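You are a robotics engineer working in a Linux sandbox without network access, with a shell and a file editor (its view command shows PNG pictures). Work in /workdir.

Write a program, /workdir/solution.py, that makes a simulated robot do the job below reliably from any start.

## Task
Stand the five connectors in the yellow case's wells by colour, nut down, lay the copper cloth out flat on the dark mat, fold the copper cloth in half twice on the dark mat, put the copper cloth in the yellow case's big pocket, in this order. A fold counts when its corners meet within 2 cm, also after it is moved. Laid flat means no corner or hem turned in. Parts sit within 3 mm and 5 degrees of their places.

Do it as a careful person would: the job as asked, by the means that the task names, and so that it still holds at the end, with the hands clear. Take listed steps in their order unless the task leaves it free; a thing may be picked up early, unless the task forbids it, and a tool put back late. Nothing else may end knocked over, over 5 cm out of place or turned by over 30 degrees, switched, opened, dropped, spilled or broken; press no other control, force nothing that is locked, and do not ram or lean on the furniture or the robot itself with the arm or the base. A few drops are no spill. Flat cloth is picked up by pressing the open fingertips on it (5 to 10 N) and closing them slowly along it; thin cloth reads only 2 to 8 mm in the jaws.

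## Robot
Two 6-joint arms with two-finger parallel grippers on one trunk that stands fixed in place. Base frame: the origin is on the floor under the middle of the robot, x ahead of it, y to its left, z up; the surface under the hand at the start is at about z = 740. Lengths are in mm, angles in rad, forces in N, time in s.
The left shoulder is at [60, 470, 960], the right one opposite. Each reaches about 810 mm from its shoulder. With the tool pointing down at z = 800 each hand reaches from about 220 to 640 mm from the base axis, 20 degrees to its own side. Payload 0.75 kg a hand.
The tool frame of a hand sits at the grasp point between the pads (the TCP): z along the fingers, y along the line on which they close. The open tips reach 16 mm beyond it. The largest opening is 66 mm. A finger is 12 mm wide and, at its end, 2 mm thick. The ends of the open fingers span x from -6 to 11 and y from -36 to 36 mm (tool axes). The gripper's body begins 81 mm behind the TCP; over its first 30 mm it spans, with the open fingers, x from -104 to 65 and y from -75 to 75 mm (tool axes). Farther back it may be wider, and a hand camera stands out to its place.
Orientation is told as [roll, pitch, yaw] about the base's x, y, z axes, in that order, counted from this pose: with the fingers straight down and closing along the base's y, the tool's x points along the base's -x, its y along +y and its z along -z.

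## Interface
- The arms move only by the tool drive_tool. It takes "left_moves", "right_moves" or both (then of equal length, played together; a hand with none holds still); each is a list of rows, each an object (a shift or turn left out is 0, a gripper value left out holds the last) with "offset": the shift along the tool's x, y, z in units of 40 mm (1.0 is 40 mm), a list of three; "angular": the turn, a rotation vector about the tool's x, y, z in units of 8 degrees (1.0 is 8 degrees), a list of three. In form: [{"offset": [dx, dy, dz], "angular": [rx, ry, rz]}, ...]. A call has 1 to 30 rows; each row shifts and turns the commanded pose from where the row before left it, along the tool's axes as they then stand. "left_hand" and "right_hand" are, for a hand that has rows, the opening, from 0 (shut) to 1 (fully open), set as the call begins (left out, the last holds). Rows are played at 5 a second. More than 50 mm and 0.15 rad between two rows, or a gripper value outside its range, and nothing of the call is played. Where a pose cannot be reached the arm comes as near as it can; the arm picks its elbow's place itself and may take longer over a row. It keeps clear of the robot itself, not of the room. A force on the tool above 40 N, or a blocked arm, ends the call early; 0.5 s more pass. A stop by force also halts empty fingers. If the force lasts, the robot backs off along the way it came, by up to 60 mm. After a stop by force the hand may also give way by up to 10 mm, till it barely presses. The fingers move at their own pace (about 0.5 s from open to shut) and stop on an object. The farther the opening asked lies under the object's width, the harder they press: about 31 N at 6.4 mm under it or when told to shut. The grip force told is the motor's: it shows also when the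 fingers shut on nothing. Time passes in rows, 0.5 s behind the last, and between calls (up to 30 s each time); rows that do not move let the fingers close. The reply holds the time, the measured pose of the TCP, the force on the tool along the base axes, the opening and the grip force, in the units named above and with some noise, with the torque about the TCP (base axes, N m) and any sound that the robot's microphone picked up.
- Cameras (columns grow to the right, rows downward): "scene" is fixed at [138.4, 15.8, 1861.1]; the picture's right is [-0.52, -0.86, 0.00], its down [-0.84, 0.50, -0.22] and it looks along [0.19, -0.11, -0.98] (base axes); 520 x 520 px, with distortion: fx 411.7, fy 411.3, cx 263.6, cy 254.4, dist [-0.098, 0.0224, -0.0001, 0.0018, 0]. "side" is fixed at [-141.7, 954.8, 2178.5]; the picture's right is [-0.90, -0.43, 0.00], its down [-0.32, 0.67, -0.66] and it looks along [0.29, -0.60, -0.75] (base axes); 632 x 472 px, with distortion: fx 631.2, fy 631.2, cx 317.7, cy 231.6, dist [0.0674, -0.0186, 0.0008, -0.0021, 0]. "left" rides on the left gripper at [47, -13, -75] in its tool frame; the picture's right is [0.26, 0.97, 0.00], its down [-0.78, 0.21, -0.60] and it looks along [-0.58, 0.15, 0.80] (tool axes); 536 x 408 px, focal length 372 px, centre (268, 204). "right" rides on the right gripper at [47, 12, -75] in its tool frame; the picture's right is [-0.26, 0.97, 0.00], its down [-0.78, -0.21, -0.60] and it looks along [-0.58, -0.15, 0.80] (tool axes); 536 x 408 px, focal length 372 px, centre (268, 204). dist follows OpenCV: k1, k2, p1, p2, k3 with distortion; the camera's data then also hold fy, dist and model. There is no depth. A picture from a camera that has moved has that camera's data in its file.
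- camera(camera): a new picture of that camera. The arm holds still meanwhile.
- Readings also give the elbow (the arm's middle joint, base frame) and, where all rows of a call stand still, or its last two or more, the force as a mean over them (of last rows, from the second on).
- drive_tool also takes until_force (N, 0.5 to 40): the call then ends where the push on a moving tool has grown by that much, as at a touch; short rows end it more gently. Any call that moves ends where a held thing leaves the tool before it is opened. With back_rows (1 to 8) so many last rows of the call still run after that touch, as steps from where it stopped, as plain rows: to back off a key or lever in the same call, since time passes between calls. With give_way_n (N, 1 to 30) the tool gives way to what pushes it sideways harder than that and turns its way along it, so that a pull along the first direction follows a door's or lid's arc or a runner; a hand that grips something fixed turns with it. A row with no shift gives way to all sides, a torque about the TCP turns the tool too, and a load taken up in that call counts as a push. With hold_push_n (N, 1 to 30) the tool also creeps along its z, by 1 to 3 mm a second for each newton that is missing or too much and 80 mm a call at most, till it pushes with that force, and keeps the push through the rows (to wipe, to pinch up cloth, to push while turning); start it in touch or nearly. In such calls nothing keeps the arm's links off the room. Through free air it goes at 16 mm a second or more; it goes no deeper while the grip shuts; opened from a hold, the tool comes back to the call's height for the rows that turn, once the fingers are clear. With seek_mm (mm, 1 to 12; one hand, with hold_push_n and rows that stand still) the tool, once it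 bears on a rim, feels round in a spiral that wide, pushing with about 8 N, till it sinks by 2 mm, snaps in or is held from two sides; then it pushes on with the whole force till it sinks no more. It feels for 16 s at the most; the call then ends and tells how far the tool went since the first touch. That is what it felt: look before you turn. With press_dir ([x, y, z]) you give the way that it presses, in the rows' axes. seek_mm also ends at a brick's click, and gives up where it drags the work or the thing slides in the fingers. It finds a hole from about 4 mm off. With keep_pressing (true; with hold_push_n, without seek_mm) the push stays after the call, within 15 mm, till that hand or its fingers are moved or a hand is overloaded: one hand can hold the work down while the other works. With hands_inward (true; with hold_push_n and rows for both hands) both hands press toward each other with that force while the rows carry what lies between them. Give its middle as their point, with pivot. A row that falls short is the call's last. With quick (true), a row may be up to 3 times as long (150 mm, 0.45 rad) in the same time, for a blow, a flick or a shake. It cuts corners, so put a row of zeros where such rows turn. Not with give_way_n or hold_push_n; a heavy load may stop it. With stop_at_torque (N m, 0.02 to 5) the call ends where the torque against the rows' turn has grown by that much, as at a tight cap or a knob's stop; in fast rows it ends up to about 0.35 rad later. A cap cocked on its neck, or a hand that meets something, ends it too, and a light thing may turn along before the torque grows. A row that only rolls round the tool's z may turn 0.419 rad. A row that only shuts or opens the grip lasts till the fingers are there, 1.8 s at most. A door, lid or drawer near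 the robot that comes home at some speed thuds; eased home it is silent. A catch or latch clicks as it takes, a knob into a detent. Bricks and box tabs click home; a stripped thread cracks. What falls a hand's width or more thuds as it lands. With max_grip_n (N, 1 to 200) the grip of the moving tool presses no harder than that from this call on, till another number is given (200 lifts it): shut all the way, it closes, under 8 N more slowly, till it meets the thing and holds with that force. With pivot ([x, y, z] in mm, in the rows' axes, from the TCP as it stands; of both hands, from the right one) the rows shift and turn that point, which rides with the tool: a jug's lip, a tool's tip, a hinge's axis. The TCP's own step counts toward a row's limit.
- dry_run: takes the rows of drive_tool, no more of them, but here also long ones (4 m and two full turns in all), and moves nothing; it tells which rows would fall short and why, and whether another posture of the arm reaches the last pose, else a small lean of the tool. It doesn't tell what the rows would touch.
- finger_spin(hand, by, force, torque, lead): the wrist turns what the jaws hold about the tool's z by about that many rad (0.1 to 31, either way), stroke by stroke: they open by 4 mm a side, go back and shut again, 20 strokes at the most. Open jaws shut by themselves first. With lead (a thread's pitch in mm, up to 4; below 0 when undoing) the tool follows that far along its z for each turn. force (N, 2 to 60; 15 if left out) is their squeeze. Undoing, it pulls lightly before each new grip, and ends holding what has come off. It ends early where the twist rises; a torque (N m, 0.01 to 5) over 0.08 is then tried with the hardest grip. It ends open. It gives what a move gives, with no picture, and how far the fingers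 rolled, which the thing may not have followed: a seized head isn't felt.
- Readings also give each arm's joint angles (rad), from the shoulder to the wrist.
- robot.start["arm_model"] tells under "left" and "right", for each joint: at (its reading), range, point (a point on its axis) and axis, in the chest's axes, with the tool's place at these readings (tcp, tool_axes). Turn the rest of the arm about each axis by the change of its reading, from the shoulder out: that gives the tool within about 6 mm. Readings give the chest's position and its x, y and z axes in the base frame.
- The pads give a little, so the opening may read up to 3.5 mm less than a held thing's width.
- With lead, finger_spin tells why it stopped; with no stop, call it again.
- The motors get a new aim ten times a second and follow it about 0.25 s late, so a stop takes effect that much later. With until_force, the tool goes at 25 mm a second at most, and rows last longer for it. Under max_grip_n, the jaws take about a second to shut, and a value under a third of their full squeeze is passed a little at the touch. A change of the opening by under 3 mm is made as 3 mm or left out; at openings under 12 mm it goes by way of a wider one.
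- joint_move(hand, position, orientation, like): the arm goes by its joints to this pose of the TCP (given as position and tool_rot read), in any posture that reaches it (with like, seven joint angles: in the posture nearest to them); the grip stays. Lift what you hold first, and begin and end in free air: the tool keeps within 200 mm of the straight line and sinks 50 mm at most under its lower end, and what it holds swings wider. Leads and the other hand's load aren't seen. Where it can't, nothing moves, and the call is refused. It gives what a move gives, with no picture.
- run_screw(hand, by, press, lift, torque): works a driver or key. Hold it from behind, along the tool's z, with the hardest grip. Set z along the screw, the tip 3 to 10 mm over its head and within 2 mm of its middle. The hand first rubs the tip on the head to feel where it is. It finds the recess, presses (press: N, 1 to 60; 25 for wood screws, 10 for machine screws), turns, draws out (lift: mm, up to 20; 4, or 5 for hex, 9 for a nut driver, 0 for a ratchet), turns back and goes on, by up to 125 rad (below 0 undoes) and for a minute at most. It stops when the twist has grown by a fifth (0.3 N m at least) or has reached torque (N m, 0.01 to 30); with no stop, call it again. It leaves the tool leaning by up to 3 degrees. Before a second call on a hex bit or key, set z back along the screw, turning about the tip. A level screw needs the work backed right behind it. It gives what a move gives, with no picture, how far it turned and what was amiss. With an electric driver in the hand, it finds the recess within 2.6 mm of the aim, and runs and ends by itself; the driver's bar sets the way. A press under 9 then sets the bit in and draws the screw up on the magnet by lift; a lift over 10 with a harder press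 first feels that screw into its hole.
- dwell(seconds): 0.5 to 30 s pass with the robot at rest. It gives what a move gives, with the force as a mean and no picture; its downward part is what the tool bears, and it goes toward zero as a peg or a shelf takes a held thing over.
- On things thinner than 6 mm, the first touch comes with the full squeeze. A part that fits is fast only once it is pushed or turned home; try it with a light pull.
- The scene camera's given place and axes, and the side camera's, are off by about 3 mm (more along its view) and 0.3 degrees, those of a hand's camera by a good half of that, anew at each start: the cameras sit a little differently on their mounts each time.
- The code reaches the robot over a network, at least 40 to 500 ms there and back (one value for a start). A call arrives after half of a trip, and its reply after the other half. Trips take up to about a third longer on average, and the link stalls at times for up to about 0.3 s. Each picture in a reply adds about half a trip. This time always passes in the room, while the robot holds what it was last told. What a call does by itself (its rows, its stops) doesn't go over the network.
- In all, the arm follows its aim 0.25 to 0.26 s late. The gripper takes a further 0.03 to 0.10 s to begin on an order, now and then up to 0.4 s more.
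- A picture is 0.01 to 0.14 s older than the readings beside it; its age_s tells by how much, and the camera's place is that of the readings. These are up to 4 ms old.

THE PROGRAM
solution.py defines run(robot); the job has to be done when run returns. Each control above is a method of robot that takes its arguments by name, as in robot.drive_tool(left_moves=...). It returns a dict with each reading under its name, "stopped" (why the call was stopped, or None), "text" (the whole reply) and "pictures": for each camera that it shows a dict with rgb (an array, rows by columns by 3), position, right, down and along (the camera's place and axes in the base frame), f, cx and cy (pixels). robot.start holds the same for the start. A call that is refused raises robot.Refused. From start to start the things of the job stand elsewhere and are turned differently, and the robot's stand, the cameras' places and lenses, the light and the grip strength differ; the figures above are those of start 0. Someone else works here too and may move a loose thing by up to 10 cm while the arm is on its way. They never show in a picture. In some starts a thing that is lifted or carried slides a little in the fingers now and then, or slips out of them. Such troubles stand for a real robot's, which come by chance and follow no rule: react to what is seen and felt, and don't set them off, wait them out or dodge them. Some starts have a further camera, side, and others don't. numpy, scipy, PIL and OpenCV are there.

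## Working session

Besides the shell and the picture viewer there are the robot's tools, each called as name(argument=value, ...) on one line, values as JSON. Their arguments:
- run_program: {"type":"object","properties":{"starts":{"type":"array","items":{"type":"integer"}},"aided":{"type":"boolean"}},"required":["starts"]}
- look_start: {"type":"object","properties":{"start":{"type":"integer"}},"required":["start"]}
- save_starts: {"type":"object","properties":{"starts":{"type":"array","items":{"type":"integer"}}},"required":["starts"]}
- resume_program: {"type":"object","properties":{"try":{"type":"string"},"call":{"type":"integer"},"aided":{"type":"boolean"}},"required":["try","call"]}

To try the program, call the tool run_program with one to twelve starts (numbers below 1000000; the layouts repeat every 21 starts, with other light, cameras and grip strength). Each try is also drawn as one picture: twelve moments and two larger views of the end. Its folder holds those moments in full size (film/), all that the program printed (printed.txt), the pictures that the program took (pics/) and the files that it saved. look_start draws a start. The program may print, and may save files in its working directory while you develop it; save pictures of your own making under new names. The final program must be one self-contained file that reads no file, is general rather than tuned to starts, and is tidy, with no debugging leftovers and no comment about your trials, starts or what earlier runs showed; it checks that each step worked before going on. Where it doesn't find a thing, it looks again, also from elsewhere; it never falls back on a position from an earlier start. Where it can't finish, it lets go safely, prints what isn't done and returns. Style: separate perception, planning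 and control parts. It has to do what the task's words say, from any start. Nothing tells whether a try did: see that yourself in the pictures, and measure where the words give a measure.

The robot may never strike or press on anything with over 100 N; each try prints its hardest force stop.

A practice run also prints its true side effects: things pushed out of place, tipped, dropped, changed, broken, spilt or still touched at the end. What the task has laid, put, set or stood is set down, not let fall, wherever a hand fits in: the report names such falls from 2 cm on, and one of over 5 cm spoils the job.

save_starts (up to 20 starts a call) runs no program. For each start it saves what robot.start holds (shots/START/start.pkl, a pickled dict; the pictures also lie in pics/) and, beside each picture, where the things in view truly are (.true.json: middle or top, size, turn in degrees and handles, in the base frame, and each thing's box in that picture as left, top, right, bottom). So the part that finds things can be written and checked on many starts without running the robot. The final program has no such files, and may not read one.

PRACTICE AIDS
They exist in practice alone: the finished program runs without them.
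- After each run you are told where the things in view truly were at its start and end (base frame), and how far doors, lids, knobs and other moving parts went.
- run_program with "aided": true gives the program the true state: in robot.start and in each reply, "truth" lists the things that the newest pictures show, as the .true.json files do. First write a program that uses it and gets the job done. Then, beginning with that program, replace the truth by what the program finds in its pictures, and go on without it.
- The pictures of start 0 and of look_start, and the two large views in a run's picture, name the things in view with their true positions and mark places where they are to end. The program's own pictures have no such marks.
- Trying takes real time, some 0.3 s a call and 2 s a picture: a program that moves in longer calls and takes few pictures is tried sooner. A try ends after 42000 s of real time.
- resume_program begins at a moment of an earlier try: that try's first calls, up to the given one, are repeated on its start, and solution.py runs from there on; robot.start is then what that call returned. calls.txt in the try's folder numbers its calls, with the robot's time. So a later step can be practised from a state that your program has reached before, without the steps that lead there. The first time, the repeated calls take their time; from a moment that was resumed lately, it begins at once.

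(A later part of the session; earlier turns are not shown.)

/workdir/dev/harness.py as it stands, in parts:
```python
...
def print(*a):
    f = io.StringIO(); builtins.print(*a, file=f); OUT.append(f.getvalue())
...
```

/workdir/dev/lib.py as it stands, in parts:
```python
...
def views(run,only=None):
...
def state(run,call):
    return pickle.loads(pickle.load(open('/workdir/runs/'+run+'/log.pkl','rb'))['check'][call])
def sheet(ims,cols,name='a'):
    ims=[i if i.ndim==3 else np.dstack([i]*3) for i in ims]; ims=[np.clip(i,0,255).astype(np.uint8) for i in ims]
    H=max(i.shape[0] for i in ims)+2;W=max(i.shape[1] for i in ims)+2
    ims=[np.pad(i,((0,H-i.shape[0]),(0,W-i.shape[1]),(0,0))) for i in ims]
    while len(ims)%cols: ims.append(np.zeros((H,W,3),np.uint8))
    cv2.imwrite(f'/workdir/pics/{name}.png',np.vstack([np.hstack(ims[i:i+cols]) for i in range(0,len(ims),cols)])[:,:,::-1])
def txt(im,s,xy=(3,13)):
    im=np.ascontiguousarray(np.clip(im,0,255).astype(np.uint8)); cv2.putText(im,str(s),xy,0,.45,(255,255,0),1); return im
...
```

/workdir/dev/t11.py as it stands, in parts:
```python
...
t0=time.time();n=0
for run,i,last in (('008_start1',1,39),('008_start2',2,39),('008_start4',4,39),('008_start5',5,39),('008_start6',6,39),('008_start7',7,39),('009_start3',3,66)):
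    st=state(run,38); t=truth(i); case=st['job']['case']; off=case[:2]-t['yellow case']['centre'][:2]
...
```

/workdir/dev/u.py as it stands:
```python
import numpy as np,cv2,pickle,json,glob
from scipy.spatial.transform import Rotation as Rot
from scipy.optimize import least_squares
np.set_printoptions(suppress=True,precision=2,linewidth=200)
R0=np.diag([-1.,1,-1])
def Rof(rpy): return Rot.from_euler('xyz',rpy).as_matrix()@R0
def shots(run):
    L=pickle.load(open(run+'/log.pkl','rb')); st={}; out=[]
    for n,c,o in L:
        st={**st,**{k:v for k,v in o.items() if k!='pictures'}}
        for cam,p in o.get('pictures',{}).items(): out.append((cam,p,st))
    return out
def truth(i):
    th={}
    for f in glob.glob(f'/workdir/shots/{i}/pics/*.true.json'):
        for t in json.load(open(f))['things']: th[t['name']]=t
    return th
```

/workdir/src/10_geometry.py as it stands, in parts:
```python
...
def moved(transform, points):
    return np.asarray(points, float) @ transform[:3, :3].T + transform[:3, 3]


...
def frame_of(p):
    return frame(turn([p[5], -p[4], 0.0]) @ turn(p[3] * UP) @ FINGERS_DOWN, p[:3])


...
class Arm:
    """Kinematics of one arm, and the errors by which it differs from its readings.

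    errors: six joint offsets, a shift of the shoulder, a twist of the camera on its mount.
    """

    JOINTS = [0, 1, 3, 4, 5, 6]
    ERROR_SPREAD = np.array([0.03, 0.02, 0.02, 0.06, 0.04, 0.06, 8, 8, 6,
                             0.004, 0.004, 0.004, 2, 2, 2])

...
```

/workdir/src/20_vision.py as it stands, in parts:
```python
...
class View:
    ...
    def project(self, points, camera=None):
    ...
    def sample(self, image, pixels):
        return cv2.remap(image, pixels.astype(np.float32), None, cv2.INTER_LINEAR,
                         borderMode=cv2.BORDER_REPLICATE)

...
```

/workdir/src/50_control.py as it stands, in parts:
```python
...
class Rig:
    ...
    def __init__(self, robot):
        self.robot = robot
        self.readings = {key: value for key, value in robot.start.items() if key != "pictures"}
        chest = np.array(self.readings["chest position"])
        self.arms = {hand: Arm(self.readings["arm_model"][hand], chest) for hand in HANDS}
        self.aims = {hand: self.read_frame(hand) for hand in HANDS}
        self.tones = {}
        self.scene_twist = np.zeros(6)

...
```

run_program(starts=[0,1,2,3,5,10], aided=true)

```text
start 0: the program ran to its end; ended at 358 s after 212 calls; force stops 0; side effects: none; picture: runs/011_start0/film.png
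truly, at the start (base frame, mm): red attenuator middle [313.0, -580.0, 768.0], turned -94.0 degrees; orange attenuator middle [222.0, -409.0, 768.0], turned -172.0 degrees; blue attenuator middle [226.0, -301.0, 768.0], turned -99.0 degrees; white finned load middle [253.0, -523.0, 769.0], turned -159.0 degrees; green stub aerial middle [259.0, -344.0, 780.0], turned -52.0 degrees; copper cloth middle [429.0, 304.0, 762.0], its own corners [[524.0, 330.0, 741.0], [429.0, 302.0, 741.0], [327.0, 242.0, 741.0], [506.0, 333.0, 760.0]], 19% lying open; dark mat top [430.0, -30.0, 742.0], turned -90.0 degrees; yellow case's big pocket top [465.0, -375.0, 744.0], turned -90.0 degrees; yellow case middle [435.0, -375.0, 757.0], turned -90.0 degrees; leaflet middle [777.0, 18.0, 873.0], turned -97.0 degrees
truly, at the end (base frame, mm): red attenuator middle [270.0, -565.0, 750.0], turned -109.0 degrees; orange attenuator middle [323.0, -331.0, 778.0], turned -176.0 degrees; blue attenuator middle [258.0, -291.0, 750.0], turned -71.0 degrees; white finned load middle [322.0, -419.0, 779.0], turned -160.0 degrees; green stub aerial middle [322.0, -462.0, 790.0], turned -54.0 degrees; copper cloth middle [429.0, 304.0, 762.0], its own corners [[524.0, 330.0, 741.0], [429.0, 302.0, 741.0], [327.0, 242.0, 741.0], [506.0, 333.0, 760.0]], 19% lying open; dark mat top [430.0, -30.0, 742.0], turned -90.0 degrees; yellow case's big pocket top [466.0, -375.0, 744.0], turned -90.0 degrees
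left ['blue', 'red', 'white'] setbacks 3

start 1: the program ran to its end; ended at 336 s after 243 calls; force stops 0; side effects: none; picture: runs/011_start1/film.png
truly, at the start (base frame, mm): red attenuator middle [255.0, -479.0, 768.0], turned -88.0 degrees; orange attenuator middle [253.0, -360.0, 768.0], turned -36.0 degrees; blue attenuator middle [227.0, -282.0, 768.0], turned -95.0 degrees; white finned load middle [350.0, -569.0, 769.0], turned 108.0 degrees; green stub aerial middle [292.0, -560.0, 780.0], turned -145.0 degrees; copper cloth middle [443.0, 336.0, 757.0], its own corners [[533.0, 379.0, 741.0], [437.0, 352.0, 741.0], [334.0, 273.0, 741.0], [510.0, 322.0, 741.0]], 21% lying open; dark mat top [430.0, -30.0, 742.0], turned -90.0 degrees; yellow case's big pocket top [465.0, -375.0, 744.0], turned -90.0 degrees; yellow case middle [435.0, -375.0, 757.0], turned -90.0 degrees
truly, at the end (base frame, mm): red attenuator middle [325.0, -290.0, 778.0], turned -2.0 degrees; orange attenuator middle [325.0, -331.0, 778.0], turned 22.0 degrees; blue attenuator middle [325.0, -373.0, 778.0], turned -58.0 degrees; white finned load middle [324.0, -420.0, 779.0], turned 107.0 degrees; green stub aerial middle [325.0, -463.0, 790.0], turned 147.0 degrees; copper cloth middle [443.0, 336.0, 757.0], its own corners [[533.0, 379.0, 741.0], [437.0, 352.0, 741.0], [334.0, 273.0, 741.0], [510.0, 322.0, 741.0]], 21% lying open; dark mat top [430.0, -30.0, 742.0], turned -90.0 degrees; yellow case's big pocket top [468.0, -376.0, 744.0], turned -90.0 degrees
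left [] setbacks 0

start 2: the program ran to its end; ended at 358 s after 270 calls; force stops 0; side effects: none; picture: runs/011_start2/film.png
truly, at the start (base frame, mm): red attenuator middle [251.0, -373.0, 768.0], turned -73.0 degrees; orange attenuator middle [253.0, -451.0, 768.0], turned -97.0 degrees; blue attenuator middle [244.0, -270.0, 768.0], turned -95.0 degrees; white finned load middle [333.0, -562.0, 769.0], turned 32.0 degrees; green stub aerial middle [237.0, -318.0, 780.0], turned 74.0 degrees; copper cloth middle [402.0, 297.0, 759.0], its own corners [[458.0, 384.0, 741.0], [398.0, 311.0, 741.0], [334.0, 197.0, 741.0], [466.0, 361.0, 741.0]], 23% lying open; dark mat top [430.0, -30.0, 742.0], turned -90.0 degrees; yellow case's big pocket top [465.0, -375.0, 744.0], turned -90.0 degrees; yellow case middle [435.0, -375.0, 757.0], turned -90.0 degrees; leaflet middle [789.0, 22.0, 873.0], turned -94.0 degrees
truly, at the end (base frame, mm): red attenuator middle [302.0, -248.0, 750.0], turned -71.0 degrees; orange attenuator middle [323.0, -332.0, 778.0], turned -15.0 degrees; blue attenuator middle [323.0, -373.0, 778.0], turned -83.0 degrees; white finned load middle [323.0, -420.0, 779.0], turned 33.0 degrees; green stub aerial middle [324.0, -463.0, 790.0], turned 127.0 degrees; copper cloth middle [402.0, 297.0, 759.0], its own corners [[458.0, 384.0, 741.0], [398.0, 311.0, 741.0], [334.0, 197.0, 741.0], [466.0, 361.0, 741.0]], 23% lying open; dark mat top [430.0, -30.0, 742.0], turned -90.0 degrees; yellow case's big pocket top [466.0, -375.0, 744.0], turned -90.0 degrees
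left ['red'] setbacks 1

start 3: the program ran to its end; ended at 354 s after 285 calls; force stops 0; side effects: none; picture: runs/011_start3/film.png
truly, at the start (base frame, mm): red attenuator middle [417.0, -635.0, 768.0], turned -1.0 degrees; orange attenuator middle [291.0, -512.0, 768.0], turned -87.0 degrees; blue attenuator middle [296.0, -447.0, 768.0], turned 178.0 degrees; white finned load middle [381.0, -587.0, 769.0], turned -72.0 degrees; green stub aerial middle [304.0, -318.0, 780.0], turned 170.0 degrees; copper cloth middle [471.0, 295.0, 761.0], its own corners [[546.0, 360.0, 749.0], [461.0, 302.0, 741.0], [380.0, 218.0, 741.0], [530.0, 288.0, 752.0]], 17% lying open; dark mat top [480.0, -80.0, 742.0], turned -90.0 degrees; yellow case's big pocket top [515.0, -425.0, 744.0], turned -90.0 degrees; yellow case middle [485.0, -425.0, 757.0], turned -90.0 degrees
truly, at the end (base frame, mm): red attenuator middle [381.0, -360.0, 782.0], turned 37.0 degrees; orange attenuator middle [371.0, -383.0, 778.0], turned -160.0 degrees; blue attenuator middle [372.0, -423.0, 778.0], turned -101.0 degrees; white finned load middle [371.0, -471.0, 779.0], turned -71.0 degrees; green stub aerial middle [373.0, -513.0, 790.0], turned -120.0 degrees; copper cloth middle [471.0, 295.0, 761.0], its own corners [[546.0, 360.0, 749.0], [461.0, 302.0, 741.0], [380.0, 218.0, 741.0], [530.0, 288.0, 752.0]], 17% lying open; dark mat top [480.0, -80.0, 742.0], turned -90.0 degrees; yellow case's big pocket top [515.0, -425.0, 744.0], turned -89.0 degrees
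left ['red'] setbacks 1

start 5: the program ran to its end; ended at 294 s after 223 calls; force stops 0; side effects: none; picture: runs/011_start5/film.png
truly, at the start (base frame, mm): red attenuator middle [241.0, -361.0, 768.0], turned -16.0 degrees; orange attenuator middle [259.0, -409.0, 768.0], turned -100.0 degrees; blue attenuator middle [241.0, -274.0, 768.0], turned -85.0 degrees; white finned load middle [241.0, -494.0, 769.0], turned 85.0 degrees; green stub aerial middle [238.0, -315.0, 780.0], turned -85.0 degrees; copper cloth middle [439.0, 307.0, 761.0], its own corners [[519.0, 359.0, 741.0], [435.0, 323.0, 741.0], [351.0, 230.0, 741.0], [489.0, 298.0, 741.0]], 19% lying open; dark mat top [430.0, -30.0, 742.0], turned -90.0 degrees; yellow case's big pocket top [465.0, -375.0, 744.0], turned -90.0 degrees; yellow case middle [435.0, -375.0, 757.0], turned -90.0 degrees; leaflet middle [751.0, -135.0, 873.0], turned -89.0 degrees
truly, at the end (base frame, mm): red attenuator middle [323.0, -287.0, 778.0], turned -17.0 degrees; orange attenuator middle [323.0, -328.0, 778.0], turned -36.0 degrees; blue attenuator middle [323.0, -369.0, 778.0], turned -88.0 degrees; white finned load middle [322.0, -416.0, 779.0], turned 83.0 degrees; green stub aerial middle [322.0, -459.0, 790.0], turned -89.0 degrees; copper cloth middle [439.0, 307.0, 761.0], its own corners [[519.0, 359.0, 741.0], [435.0, 323.0, 741.0], [351.0, 230.0, 741.0], [489.0, 298.0, 741.0]], 19% lying open; dark mat top [430.0, -30.0, 742.0], turned -90.0 degrees; yellow case's big pocket top [466.0, -373.0, 744.0], turned -90.0 degrees
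left ['white'] setbacks 2

start 10: the program ran to its end; ended at 249 s after 187 calls; force stops 0; side effects: none; picture: runs/011_start10/film.png
truly, at the start (base frame, mm): red attenuator middle [260.0, -393.0, 768.0], turned -94.0 degrees; orange attenuator middle [312.0, -530.0, 768.0], turned 177.0 degrees; blue attenuator middle [239.0, -267.0, 768.0], turned -89.0 degrees; white finned load middle [295.0, -594.0, 769.0], turned 68.0 degrees; green stub aerial middle [258.0, -348.0, 780.0], turned -85.0 degrees; copper cloth middle [457.0, 287.0, 759.0], its own corners [[514.0, 366.0, 754.0], [463.0, 298.0, 741.0], [391.0, 175.0, 743.0], [511.0, 325.0, 747.0]], 21% lying open; dark mat top [430.0, -30.0, 742.0], turned -90.0 degrees; yellow case's big pocket top [465.0, -375.0, 744.0], turned -90.0 degrees; yellow case middle [435.0, -375.0, 757.0], turned -90.0 degrees
truly, at the end (base frame, mm): red attenuator middle [323.0, -288.0, 778.0], turned -97.0 degrees; orange attenuator middle [323.0, -330.0, 778.0], turned -87.0 degrees; blue attenuator middle [323.0, -370.0, 778.0], turned -53.0 degrees; white finned load middle [323.0, -418.0, 779.0], turned 70.0 degrees; green stub aerial middle [323.0, -461.0, 790.0], turned -12.0 degrees; copper cloth middle [457.0, 287.0, 759.0], its own corners [[514.0, 366.0, 754.0], [463.0, 298.0, 741.0], [391.0, 175.0, 743.0], [511.0, 325.0, 747.0]], 21% lying open; dark mat top [430.0, -30.0, 742.0], turned -90.0 degrees; yellow case's big pocket top [466.0, -374.0, 744.0], turned -90.0 degrees
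left [] setbacks 0
```

```bash
cd /workdir/runs; grep -v "push depth" 011_start0/log.txt | cut -c1-150 | head -70; for s in 2 3; do echo == $s; grep -B9 -A1 SETBACK 011_start$s/log.txt | cut -c1-200; done; cat 011_start*/log.txt | grep -E "^  (mouth|in)|stopped|text" | cut -c1-100 | head -70
```

```text
standing {'white': (array([ 256.79, -524.19]), np.float64(1.0)), 'orange': (array([ 226.2 , -409.61]), np.float64(0.9193548387096774)), 'blue': (array
  grip white yaw -15 room 29 [ 0.72  0.32 -0.36]
   held [-0.31  0.73 48.89] [-0.02  0.31] was [-0.33  0.   48.74] share 0.95 gap 30.4
   held [ 0.02  0.82 50.82] [-0.21  0.33] was [-0.31  0.73 48.89] share 0.85 gap 30.4
   case [ 0.05 -0.06] -0.04380050498441115
   held [ 0.53  0.22 51.68] [-1.02  0.34] was [ 0.02  0.82 50.82] share 0.95 gap 30.4
   case [0.03 0.05] 0.03056179744291517
   held [ 0.57  0.63 51.41] [-0.92  0.33] was [ 0.53  0.22 51.68] share 0.95 gap 30.4
   case [0.08 0.03] -0.04425987217875301
  mouth [-0.05  0.06  3.71] [-0.02  0.29 -0.09]
  in [ 0.08  0.74 -2.88] [0.7 0.3 0.5]
   seat white [-6.01  2.64  5.74] [ 2.23 -2.02] 0.6216216216216216 1.0
SETBACK the white connector does not stand in its well
standing {'orange': (array([ 225.82, -409.42]), np.float64(0.8548387096774194)), 'blue': (array([ 229.22, -301.2 ]), np.float64(0.9016393442622951)), 
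  [99] text: ["right hand out of reach, approached as far as the arm can: row 1 (row 1: the arm would meet the robot's body; short by 4.0 mm and 0.0 r
  grip blue yaw 105 room 17 [-1.78  0.94  9.06]
   held [ 2.18 -1.5  57.84] [-2.48  2.64] was [ 1.33  0.   56.66] share 0.56 gap 18.9
  [102] stopped: stopped in row 5 (right hand): the held thing left the tool; the commanded pose is now the measured one
  [102] text: ['stopped in row 5 (right hand): the held thing left the tool; the commanded pose is now the measured one']
SETBACK the hand was stopped on its way
standing {'orange': (array([ 225.78, -409.43]), np.float64(0.9838709677419355)), 'green': (array([ 262.47, -344.39]), np.float64(1.0)), 'red': (array(
  [130] text: ["right hand out of reach, approached as far as the arm can: row 2 (row 2: the arm would meet the robot's body; short by 5.0 mm and 0.0 
  [131] text: ["right hand out of reach, approached as far as the arm can: row 1 (row 1: the arm would meet the robot's body; short by 3.0 mm and 0.0 
  grip orange yaw 20 room 28 [-1.06 -0.32 15.29]
   held [-1.27  0.38 64.16] [-1.46  0.87] was [-1.87  0.   62.97] share 0.67 gap 14.3
   held [-1.37  0.8  64.59] [-1.27  0.3 ] was [-1.27  0.38 64.16] share 0.66 gap 14.3
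   case [0.52 0.13] -0.061111659422891394
   held [-0.88  0.87 64.49] [-1.53  0.18] was [-1.37  0.8  64.59] share 0.61 gap 14.3
   case [-0.24  0.07] -0.00484673095962911
   held [-0.77  1.02 64.84] [-1.75  0.07] was [-0.88  0.87 64.49] share 0.60 gap 14.3
   case [ 0.14 -0.02] -0.016476503059673915
  mouth [-0.33  1.24  2.52] [ 0.41 -0.25  0.53]
  in [-0.04 -0.41 -3.01] [ 0.2 -0.4  0.6]
   seat orange [0.25 0.52 0.66] [-0.07 -0.24] 0.7936507936507936 0.9333333333333333
  grip red yaw -23 room 68 [ 0.59 -0.32 -0.69]
   held [ 1.1   0.42 47.54] [-1.6   0.26] was [ 0.5  0.  47.1] share 0.78 gap 18.9
  [163] stopped: stopped in row 4 (right hand): the held thing left the tool; the commanded pose is now the measured one
  [163] text: ['stopped in row 4 (right hand): the held thing left the tool; the commanded pose is now the measured one']
SETBACK the hand was stopped on its way
standing {'green': (array([ 262.43, -344.41]), np.float64(1.0))}
  grip green yaw 17 room 15 [0.36 0.56 0.48]
   held [ 1.34  1.63 46.32] [0.53 0.4 ] was [ 0.31  0.   47.98] share 0.45 gap 15.3
   held [ 1.06  1.55 46.24] [0.92 0.39] was [ 1.34  1.63 46.32] share 0.55 gap 15.3
   case [-0.4  -0.31] -0.018877335067816126
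   held [ 1.22  1.77 45.81] [0.71 0.37] was [ 1.06  1.55 46.24] share 0.55 gap 15.3
   case [0.22 0.29] 0.003261778938021997
   held [ 1.18  1.96 46.36] [0.63 0.27] was [ 1.22  1.77 45.81] share 0.55 gap 15.3
   case [0.09 0.01] 0.036146334807096614
  mouth [-0.23 -0.67  2.  ] [ 0.05 -0.17 -0.03]
  in [ 0.16  0.28 -2.8 ] [-0.1 -0.9  1.4]
   seat green [-0.22 -0.65  2.16] [-0.08 -0.08] 0.7333333333333333 1.0
== 2
   case [ 0.23 -0.06] -0.020005258160103182
   held [-1.19 -1.52 53.26] [-1.22  0.2 ] was [-4.42 -2.01 61.14] share 0.28 gap 18.6
   case [-0.11 -0.27] 0.01153803859008065
  mouth [ 0.87 -0.96  2.99] [-0.29  0.05 -0.15]
  in [-0.32 -0.29 -3.74] [-0.2  1.2  0.6]
   push depth 13.9 [-0.6 -0.2  0.2]
   push depth 15.0 [-0.4  0.9  6.4]
   push depth 15.0 [0.6 0.5 3.9]
   push depth 15.0 [0.4 0.9 6.4]
SETBACK the red connector does not go into its well
standing {'green': (array([ 239.33, -317.85]), np.float64(1.0))}
== 3
   held [ 0.03 -2.2  59.13] [-8.79  0.92] was [ 5.12 -5.59 55.4 ] share 0.32 gap 18.6
   case [0.12 0.54] 0.07340329878494489
   held [ 5.23 -5.11 54.63] [-14.11   7.34] was [ 5.12 -5.59 55.4 ] share 0.35 gap 18.6
   case [-0.15 -0.53] -0.15395937001691992
  mouth [ 0.11 -0.89  4.68] [ 0.07 -0.48  1.15]
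  in [ 0.1   0.99 -2.32] [ 1.5 -0.8 -0.2]
   push depth 10.6 [ 0.  -2.7  9. ]
   push depth 10.7 [ 3.2 -0.9  1.8]
   push depth 10.7 [ 1.7 -1.6  7. ]
SETBACK the red connector does not go into its well
standing {'green': (array([ 306.43, -316.04]), np.float64(0.9833333333333333))}
  mouth [-0.05  0.06  3.71] [-0.02  0.29 -0.09]
  in [ 0.08  0.74 -2.88] [0.7 0.3 0.5]
  [99] text: ["right hand out of reach, approached as far as the arm can: row 1 (row 1: the arm woul
  [102] stopped: stopped in row 5 (right hand): the held thing left the tool; the commanded pose is 
  [102] text: ['stopped in row 5 (right hand): the held thing left the tool; the commanded pose is n
SETBACK the hand was stopped on its way
  [130] text: ["right hand out of reach, approached as far as the arm can: row 2 (row 2: the arm wou
  [131] text: ["right hand out of reach, approached as far as the arm can: row 1 (row 1: the arm wou
  mouth [-0.33  1.24  2.52] [ 0.41 -0.25  0.53]
  in [-0.04 -0.41 -3.01] [ 0.2 -0.4  0.6]
  [163] stopped: stopped in row 4 (right hand): the held thing left the tool; the commanded pose is 
  [163] text: ['stopped in row 4 (right hand): the held thing left the tool; the commanded pose is n
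SETBACK the hand was stopped on its way
  mouth [-0.23 -0.67  2.  ] [ 0.05 -0.17 -0.03]
  in [ 0.16  0.28 -2.8 ] [-0.1 -0.9  1.4]
  mouth [-0.21 -0.02  2.63] [ 0.05  0.03 -0.4 ]
  in [-0.42  1.33 -3.14] [ 0.4 -0.7  0.8]
  mouth [0.45 0.25 4.07] [0.07 0.39 0.8 ]
  in [ 0.21 -1.44 -3.47] [ 0.5 -0.2 -0.7]
  mouth [ 1.33 -0.07  4.74] [-0.09  0.45  0.51]
  in [ 0.72  0.42 -1.78] [-1.7 -0.6 -0.3]
  mouth [0.77 0.27 5.55] [-0.27 -1.03 -3.53]
  in [4.77 3.75 0.95] [ 0.4 -0.2  0.5]
  mouth [0.54 1.5  2.84] [-0.19 -0.25 -1.04]
  in [4.02 3.93 0.09] [0.1 0.3 0.3]
  mouth [-0.15  0.44  3.19] [ 0.09 -0.56 -0.79]
  in [ 4.49  3.32 -0.44] [0.3 0.7 0.1]
  mouth [ 2.2  -0.35  3.91] [0.13 1.29 2.01]
  in [-1.84 -0.42 -3.75] [ 0.3 -0.7  2.4]
  mouth [-0.44 -0.    1.25] [ 0.29 -0.81 -0.78]
  in [ 0.82 -0.4  -2.57] [0.9 0.2 0.9]
  mouth [-1.29  1.01  3.59] [-0.06 -0.36 -0.91]
  in [ 0.69  1.28 -2.65] [ 0.6 -0.6  1.3]
  mouth [-0.12 -0.29  2.98] [ 0.12  0.41 -0.55]
  in [-0.65  0.79 -3.79] [-0.1 -0.8 -0.1]
  mouth [0.76 0.11 3.28] [ 0.   -0.02  0.2 ]
  in [-0.15 -0.   -3.49] [ 0.2  1.5 -0.1]
  mouth [-0.34  0.15  3.32] [-0.21  0.05  0.3 ]
  in [ 0.9  -1.18 -2.72] [ 1.8 -0.1 -0.2]
  mouth [-0.29  0.67  1.71] [-0.19 -1.2  -1.04]
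  in [-0.58  1.34 -3.3 ] [0.6 0.3 0.4]
  mouth [0.07 0.01 2.56] [-0.    0.01 -0.07]
  in [-0.01 -0.03 -2.79] [ 0.1 -0.4  0.1]
  mouth [ 1.98 -0.84  3.27] [-0.25  0.42 -0.25]
  in [ 1.48  0.58 -2.54] [0.5 0.9 1.5]
  mouth [ 0.77 -0.46  3.46] [0.11 0.08 2.44]
  in [-0.79 -1.76 -4.17] [-0.1  0.3  1.8]
  mouth [ 0.1  -0.76  3.39] [-0.12 -0.01  0.31]
  in [ 0.79 -0.4  -2.16] [ 0.4 -0.2  0.7]
  mouth [-0.26  0.04  3.21] [ 0.07 -0.03  0.11]
  in [-0.16 -0.17 -2.14] [-1.2 -0.5  3.7]
  mouth [1.01 0.4  3.93] [-0.18  0.09  0.1 ]
  in [ 1.3   0.6  -1.53] [ 0.1 -1.3  7.5]
  mouth [0.33 0.45 3.23] [0.09 0.08 0.05]
  in [-0.45 -0.57 -3.48] [-1.3 -1.1  2.7]
  mouth [0.88 1.3  3.91] [0.08 0.07 0.11]
  in [ 0.27  0.64 -2.06] [-0.8 -0.6  9.2]
  mouth [ 4.45  2.38 -9.74] [-0.2   0.98  2.81]
  in [-5.04 -4.19 -9.91] [-0.9 -1.3 -1.1]
  mouth [ 0.87 -0.96  2.99] [-0.29  0.05 -0.15]
  in [-0.32 -0.29 -3.74] [-0.2  1.2  0.6]
  mouth [0.3  1.23 1.38] [ 0.07  0.37 -1.56]
  in [-0.18  0.69 -2.35] [-0.4 -0.9  4.6]
  mouth [-1.06  0.35  3.67] [ 0.13  0.1  -0.26]
  in [-1.15  0.97 -3.27] [0.5 0.1 1.3]
  mouth [-0.27 -0.71  3.34] [ 0.04 -1.05  0.74]
  in [ 0.28 -2.47 -2.98] [ 0.9  0.1 -0.4]
  mouth [1.66 1.56 4.72] [ 0.26 -1.16 -2.57]
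  in [ 4.56  2.31 -0.96] [0.5 0.3 0.8]
  mouth [-0.29  0.59  3.68] [ 0.4  -0.05  0.26]
```

```bash
cd /workdir/runs; grep -h "text" 011_start*/log.txt | cut -c1-420 | head -8; grep -A22 "grip red" 011_start2/log.txt | cut -c1-120;  grep -A12 "grip red" 011_start3/log.txt | cut -c1-120; grep -h "seat white" 011*/log.txt; cd ../dev; python3 - <<'E'
from lib import *
ims=[]
for run,a,b in (('011_start0',97,112),('011_start0',158,172)):
    ims+=[txt(v.rgb,str(v.call)) for v in views(run,lambda d:a<=d['call']<=b)][:3]
V=views('011_start2',lambda d:d['call']>135); print([v.call for v in V]); ims+=[txt(v.rgb,str(v.call)) for v in V[3:6]]
sheet(ims,3)
E
```

```text
  [99] text: ["right hand out of reach, approached as far as the arm can: row 1 (row 1: the arm would meet the robot's body; short by 4.0 mm and 0.0 rad)"]
  [102] text: ['stopped in row 5 (right hand): the held thing left the tool; the commanded pose is now the measured one']
  [130] text: ["right hand out of reach, approached as far as the arm can: row 2 (row 2: the arm would meet the robot's body; short by 5.0 mm and 0.0 rad)"]
  [131] text: ["right hand out of reach, approached as far as the arm can: row 1 (row 1: the arm would meet the robot's body; short by 3.0 mm and 0.0 rad)"]
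  [163] text: ['stopped in row 4 (right hand): the held thing left the tool; the commanded pose is now the measured one']
  grip red yaw 17 room 16 [ 0.81 -0.01 -0.34]
   held [ 2.12  1.05 47.92] [-2.99 -0.46] was [ 0.51  0.   47.16] share 0.62 gap 18.6
   held [ 3.1   3.57 33.42] [ 1.18 -1.28] was [ 2.12  1.05 47.92] share 0.14 gap 18.6
   case [0.36 0.04] 0.11952791047007795
   held [ 0.02 -0.91 48.67] [-1.4  -0.04] was [ 2.12  1.05 47.92] share 0.27 gap 18.6
   case [-0.01 -0.06] 0.005388186355625409
   held [13.9   4.02 24.28] [-9.1  -0.97] was [ 2.12  1.05 47.92] share 0.18 gap 18.6
   case [-0.12 -0.01] -0.057356378091959176
  mouth [-0.26  0.04  3.21] [ 0.07 -0.03  0.11]
  in [-0.16 -0.17 -2.14] [-1.2 -0.5  3.7]
   push depth 2.6 [-1.6  0.   5.3]
   push depth 3.1 [-1.9 -0.7  4.3]
   held [ 3.28 -0.5  47.4 ] [-5.72 -0.37] was [ 2.12  1.05 47.92] share 0.20 gap 18.6
   case [-0.09  0.05] 0.01038323563126617
   held [ 9.03 -5.52 46.1 ] [-16.08   8.16] was [ 2.12  1.05 47.92] share 0.24 gap 18.6
   case [0.23 0.05] 0.015849782737355628
   held [ 1.37 -0.41 49.54] [-3.69 -0.95] was [ 2.12  1.05 47.92] share 0.28 gap 18.6
   case [0.   0.03] 0.04548986898234362
  mouth [1.01 0.4  3.93] [-0.18  0.09  0.1 ]
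  in [ 1.3   0.6  -1.53] [ 0.1 -1.3  7.5]
   push depth 1.5 [1.8 0.4 2.8]
   push depth 1.5 [-0.5 -1.3  8.1]
   held [13.39  5.85 22.86] [-7.67 -2.3 ] was [ 2.12  1.05 47.92] share 0.12 gap 18.6
  grip red yaw -24 room 71 [ 0.32 -0.42  1.08]
   held [ 1.3   0.74 48.86] [-1.32  0.63] was [ 0.59  0.   48.75] share 0.72 gap 18.9
   held [-1.93 -4.93 52.61] [1.18 6.4 ] was [ 1.3   0.74 48.86] share 0.25 gap 18.9
   case [-0.35 -0.71] 0.24400850096894278
   held [ 4.67 -5.18 47.57] [-8.3  7.4] was [ 1.3   0.74 48.86] share 0.28 gap 18.9
   case [0.06 0.21] -0.00042552291541623057
   held [ 1.57 -4.38 52.48] [-5.37  6.08] was [ 1.3   0.74 48.86] share 0.23 gap 18.9
   case [-0.27 -0.4 ] 0.02944852217153572
  mouth [ 0.55 -0.79  3.5 ] [-0.2   0.11 -0.07]
  in [ 0.47 -1.09 -2.66] [-1.   0.   3.8]
   push depth 4.0 [-1.  -0.1  6.4]
   push depth 4.2 [-1.6  0.5  4.2]
   push depth 4.4 [-2.   0.4  4.5]
   seat white [-6.01  2.64  5.74] [ 2.23 -2.02] 0.6216216216216216 1.0
   seat white [-0.46  1.77  0.74] [-0.77 -1.68] 0.631578947368421 1.0
   seat white [0.52 1.1  0.03] [0.23 0.13] 0.6578947368421053 1.0
   seat white [-0.52  0.33  0.42] [-0.1  -0.32] 0.631578947368421 1.0
   seat white [-0.99  0.86  1.21] [ 0.09 -1.4 ] 0.6578947368421053 1.0
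   seat white [-12.5    4.14  11.39] [ 8.   -3.27] 0.6388888888888888 1.0
[139, 141, 145, 149, 154, 158, 162, 167, 171, 175, 180, 184, 188, 193, 197, 201, 207, 211, 215, 222, 224, 226, 228, 230, 232, 234, 236, 238, 240, 242, 245, 251, 253, 257, 261, 269]
```

View /workdir/pics/a.png

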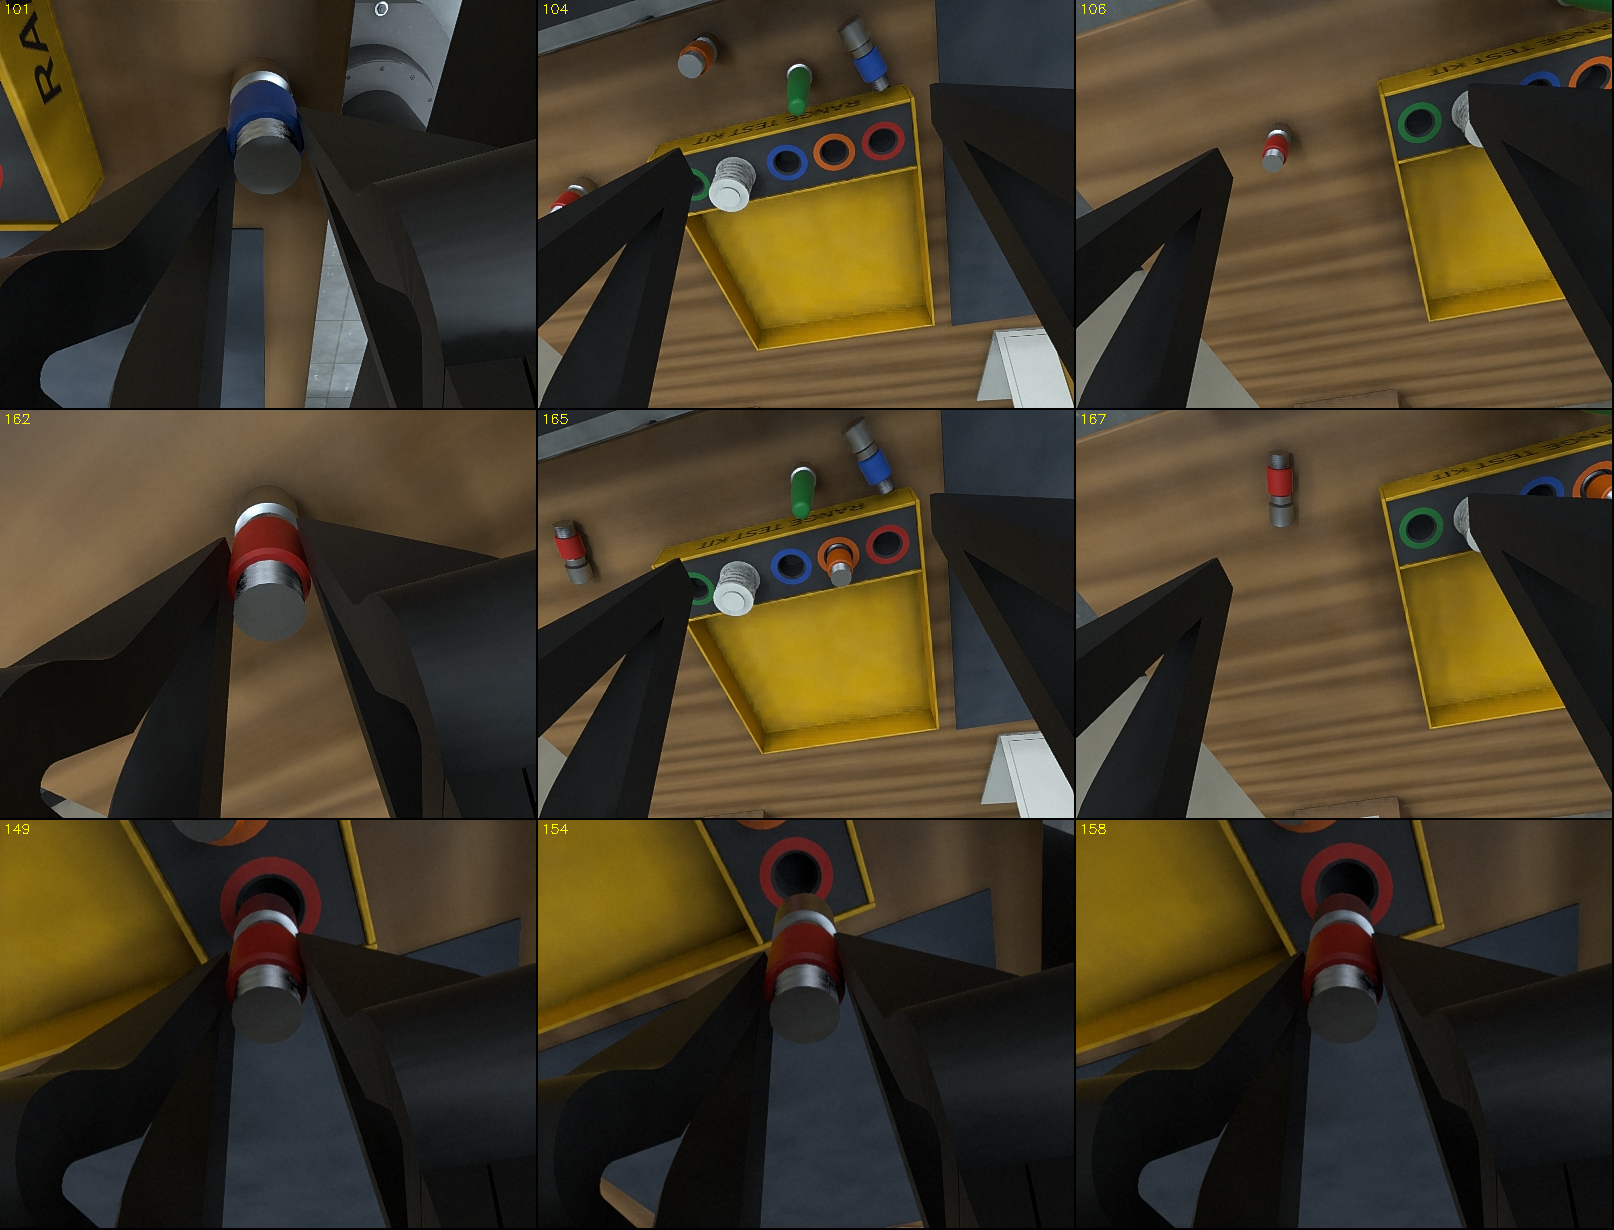

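```bash
cd /workdir/dev; python3 - <<'E'
from lib import *
V={v.call:v for v in views('009_start3',lambda d:45<d['call']<53)}
ims=[]
for c,ax in ((46,0),(52,0),(48,1),(50,1)):
    v=V[c]; T=frame_of(v.info['poses']['right'])
    u,z=np.meshgrid(np.arange(-130,130,.65),np.arange(-230,30,.65)); P=np.zeros(u.shape+(3,)); P[...,ax]=u; P[...,2]=z
    im=np.clip(v.sample(v.rgb,v.project(moved(T,P)))*2.2,0,255).astype(np.uint8)
    for k in range(-120,121,20): cv2.putText(im,str(k),(int((k+130)/.65)-8,395),0,.3,(255,255,0)); im[::6,int((k+130)/.65)]=(255,255,0)
    for k in range(-220,21,20): cv2.putText(im,str(k),(0,int((k+230)/.65)),0,.3,(255,255,0)); im[int((k+230)/.65),::6]=(255,255,0)
    ims.append(im)
sheet(ims,4)
r=state('009_start3',1)['rig']['readings']; A=Arm(r['arm_model']['right'],np.array(r['chest position'])); print(A.limits, A.points, A.zero)
E
```

```text
[[-3.05  3.05]
 [-1.82  1.22]
 [ 0.03  3.11]
 [-3.05  3.05]
 [-1.83  2.2 ]
 [-3.05  3.05]] [[  60.  -470.   912.1]
 [  60.  -470.   960.1]
 [   6.5 -484.7 1260.9]
 [ 198.6 -431.9 1242.7]
 [ 294.6 -405.5 1233.6]
 [ 292.8 -406.1 1128.8]] [ 0.27 -0.38  2.04 -0.    1.5   0.27]
```

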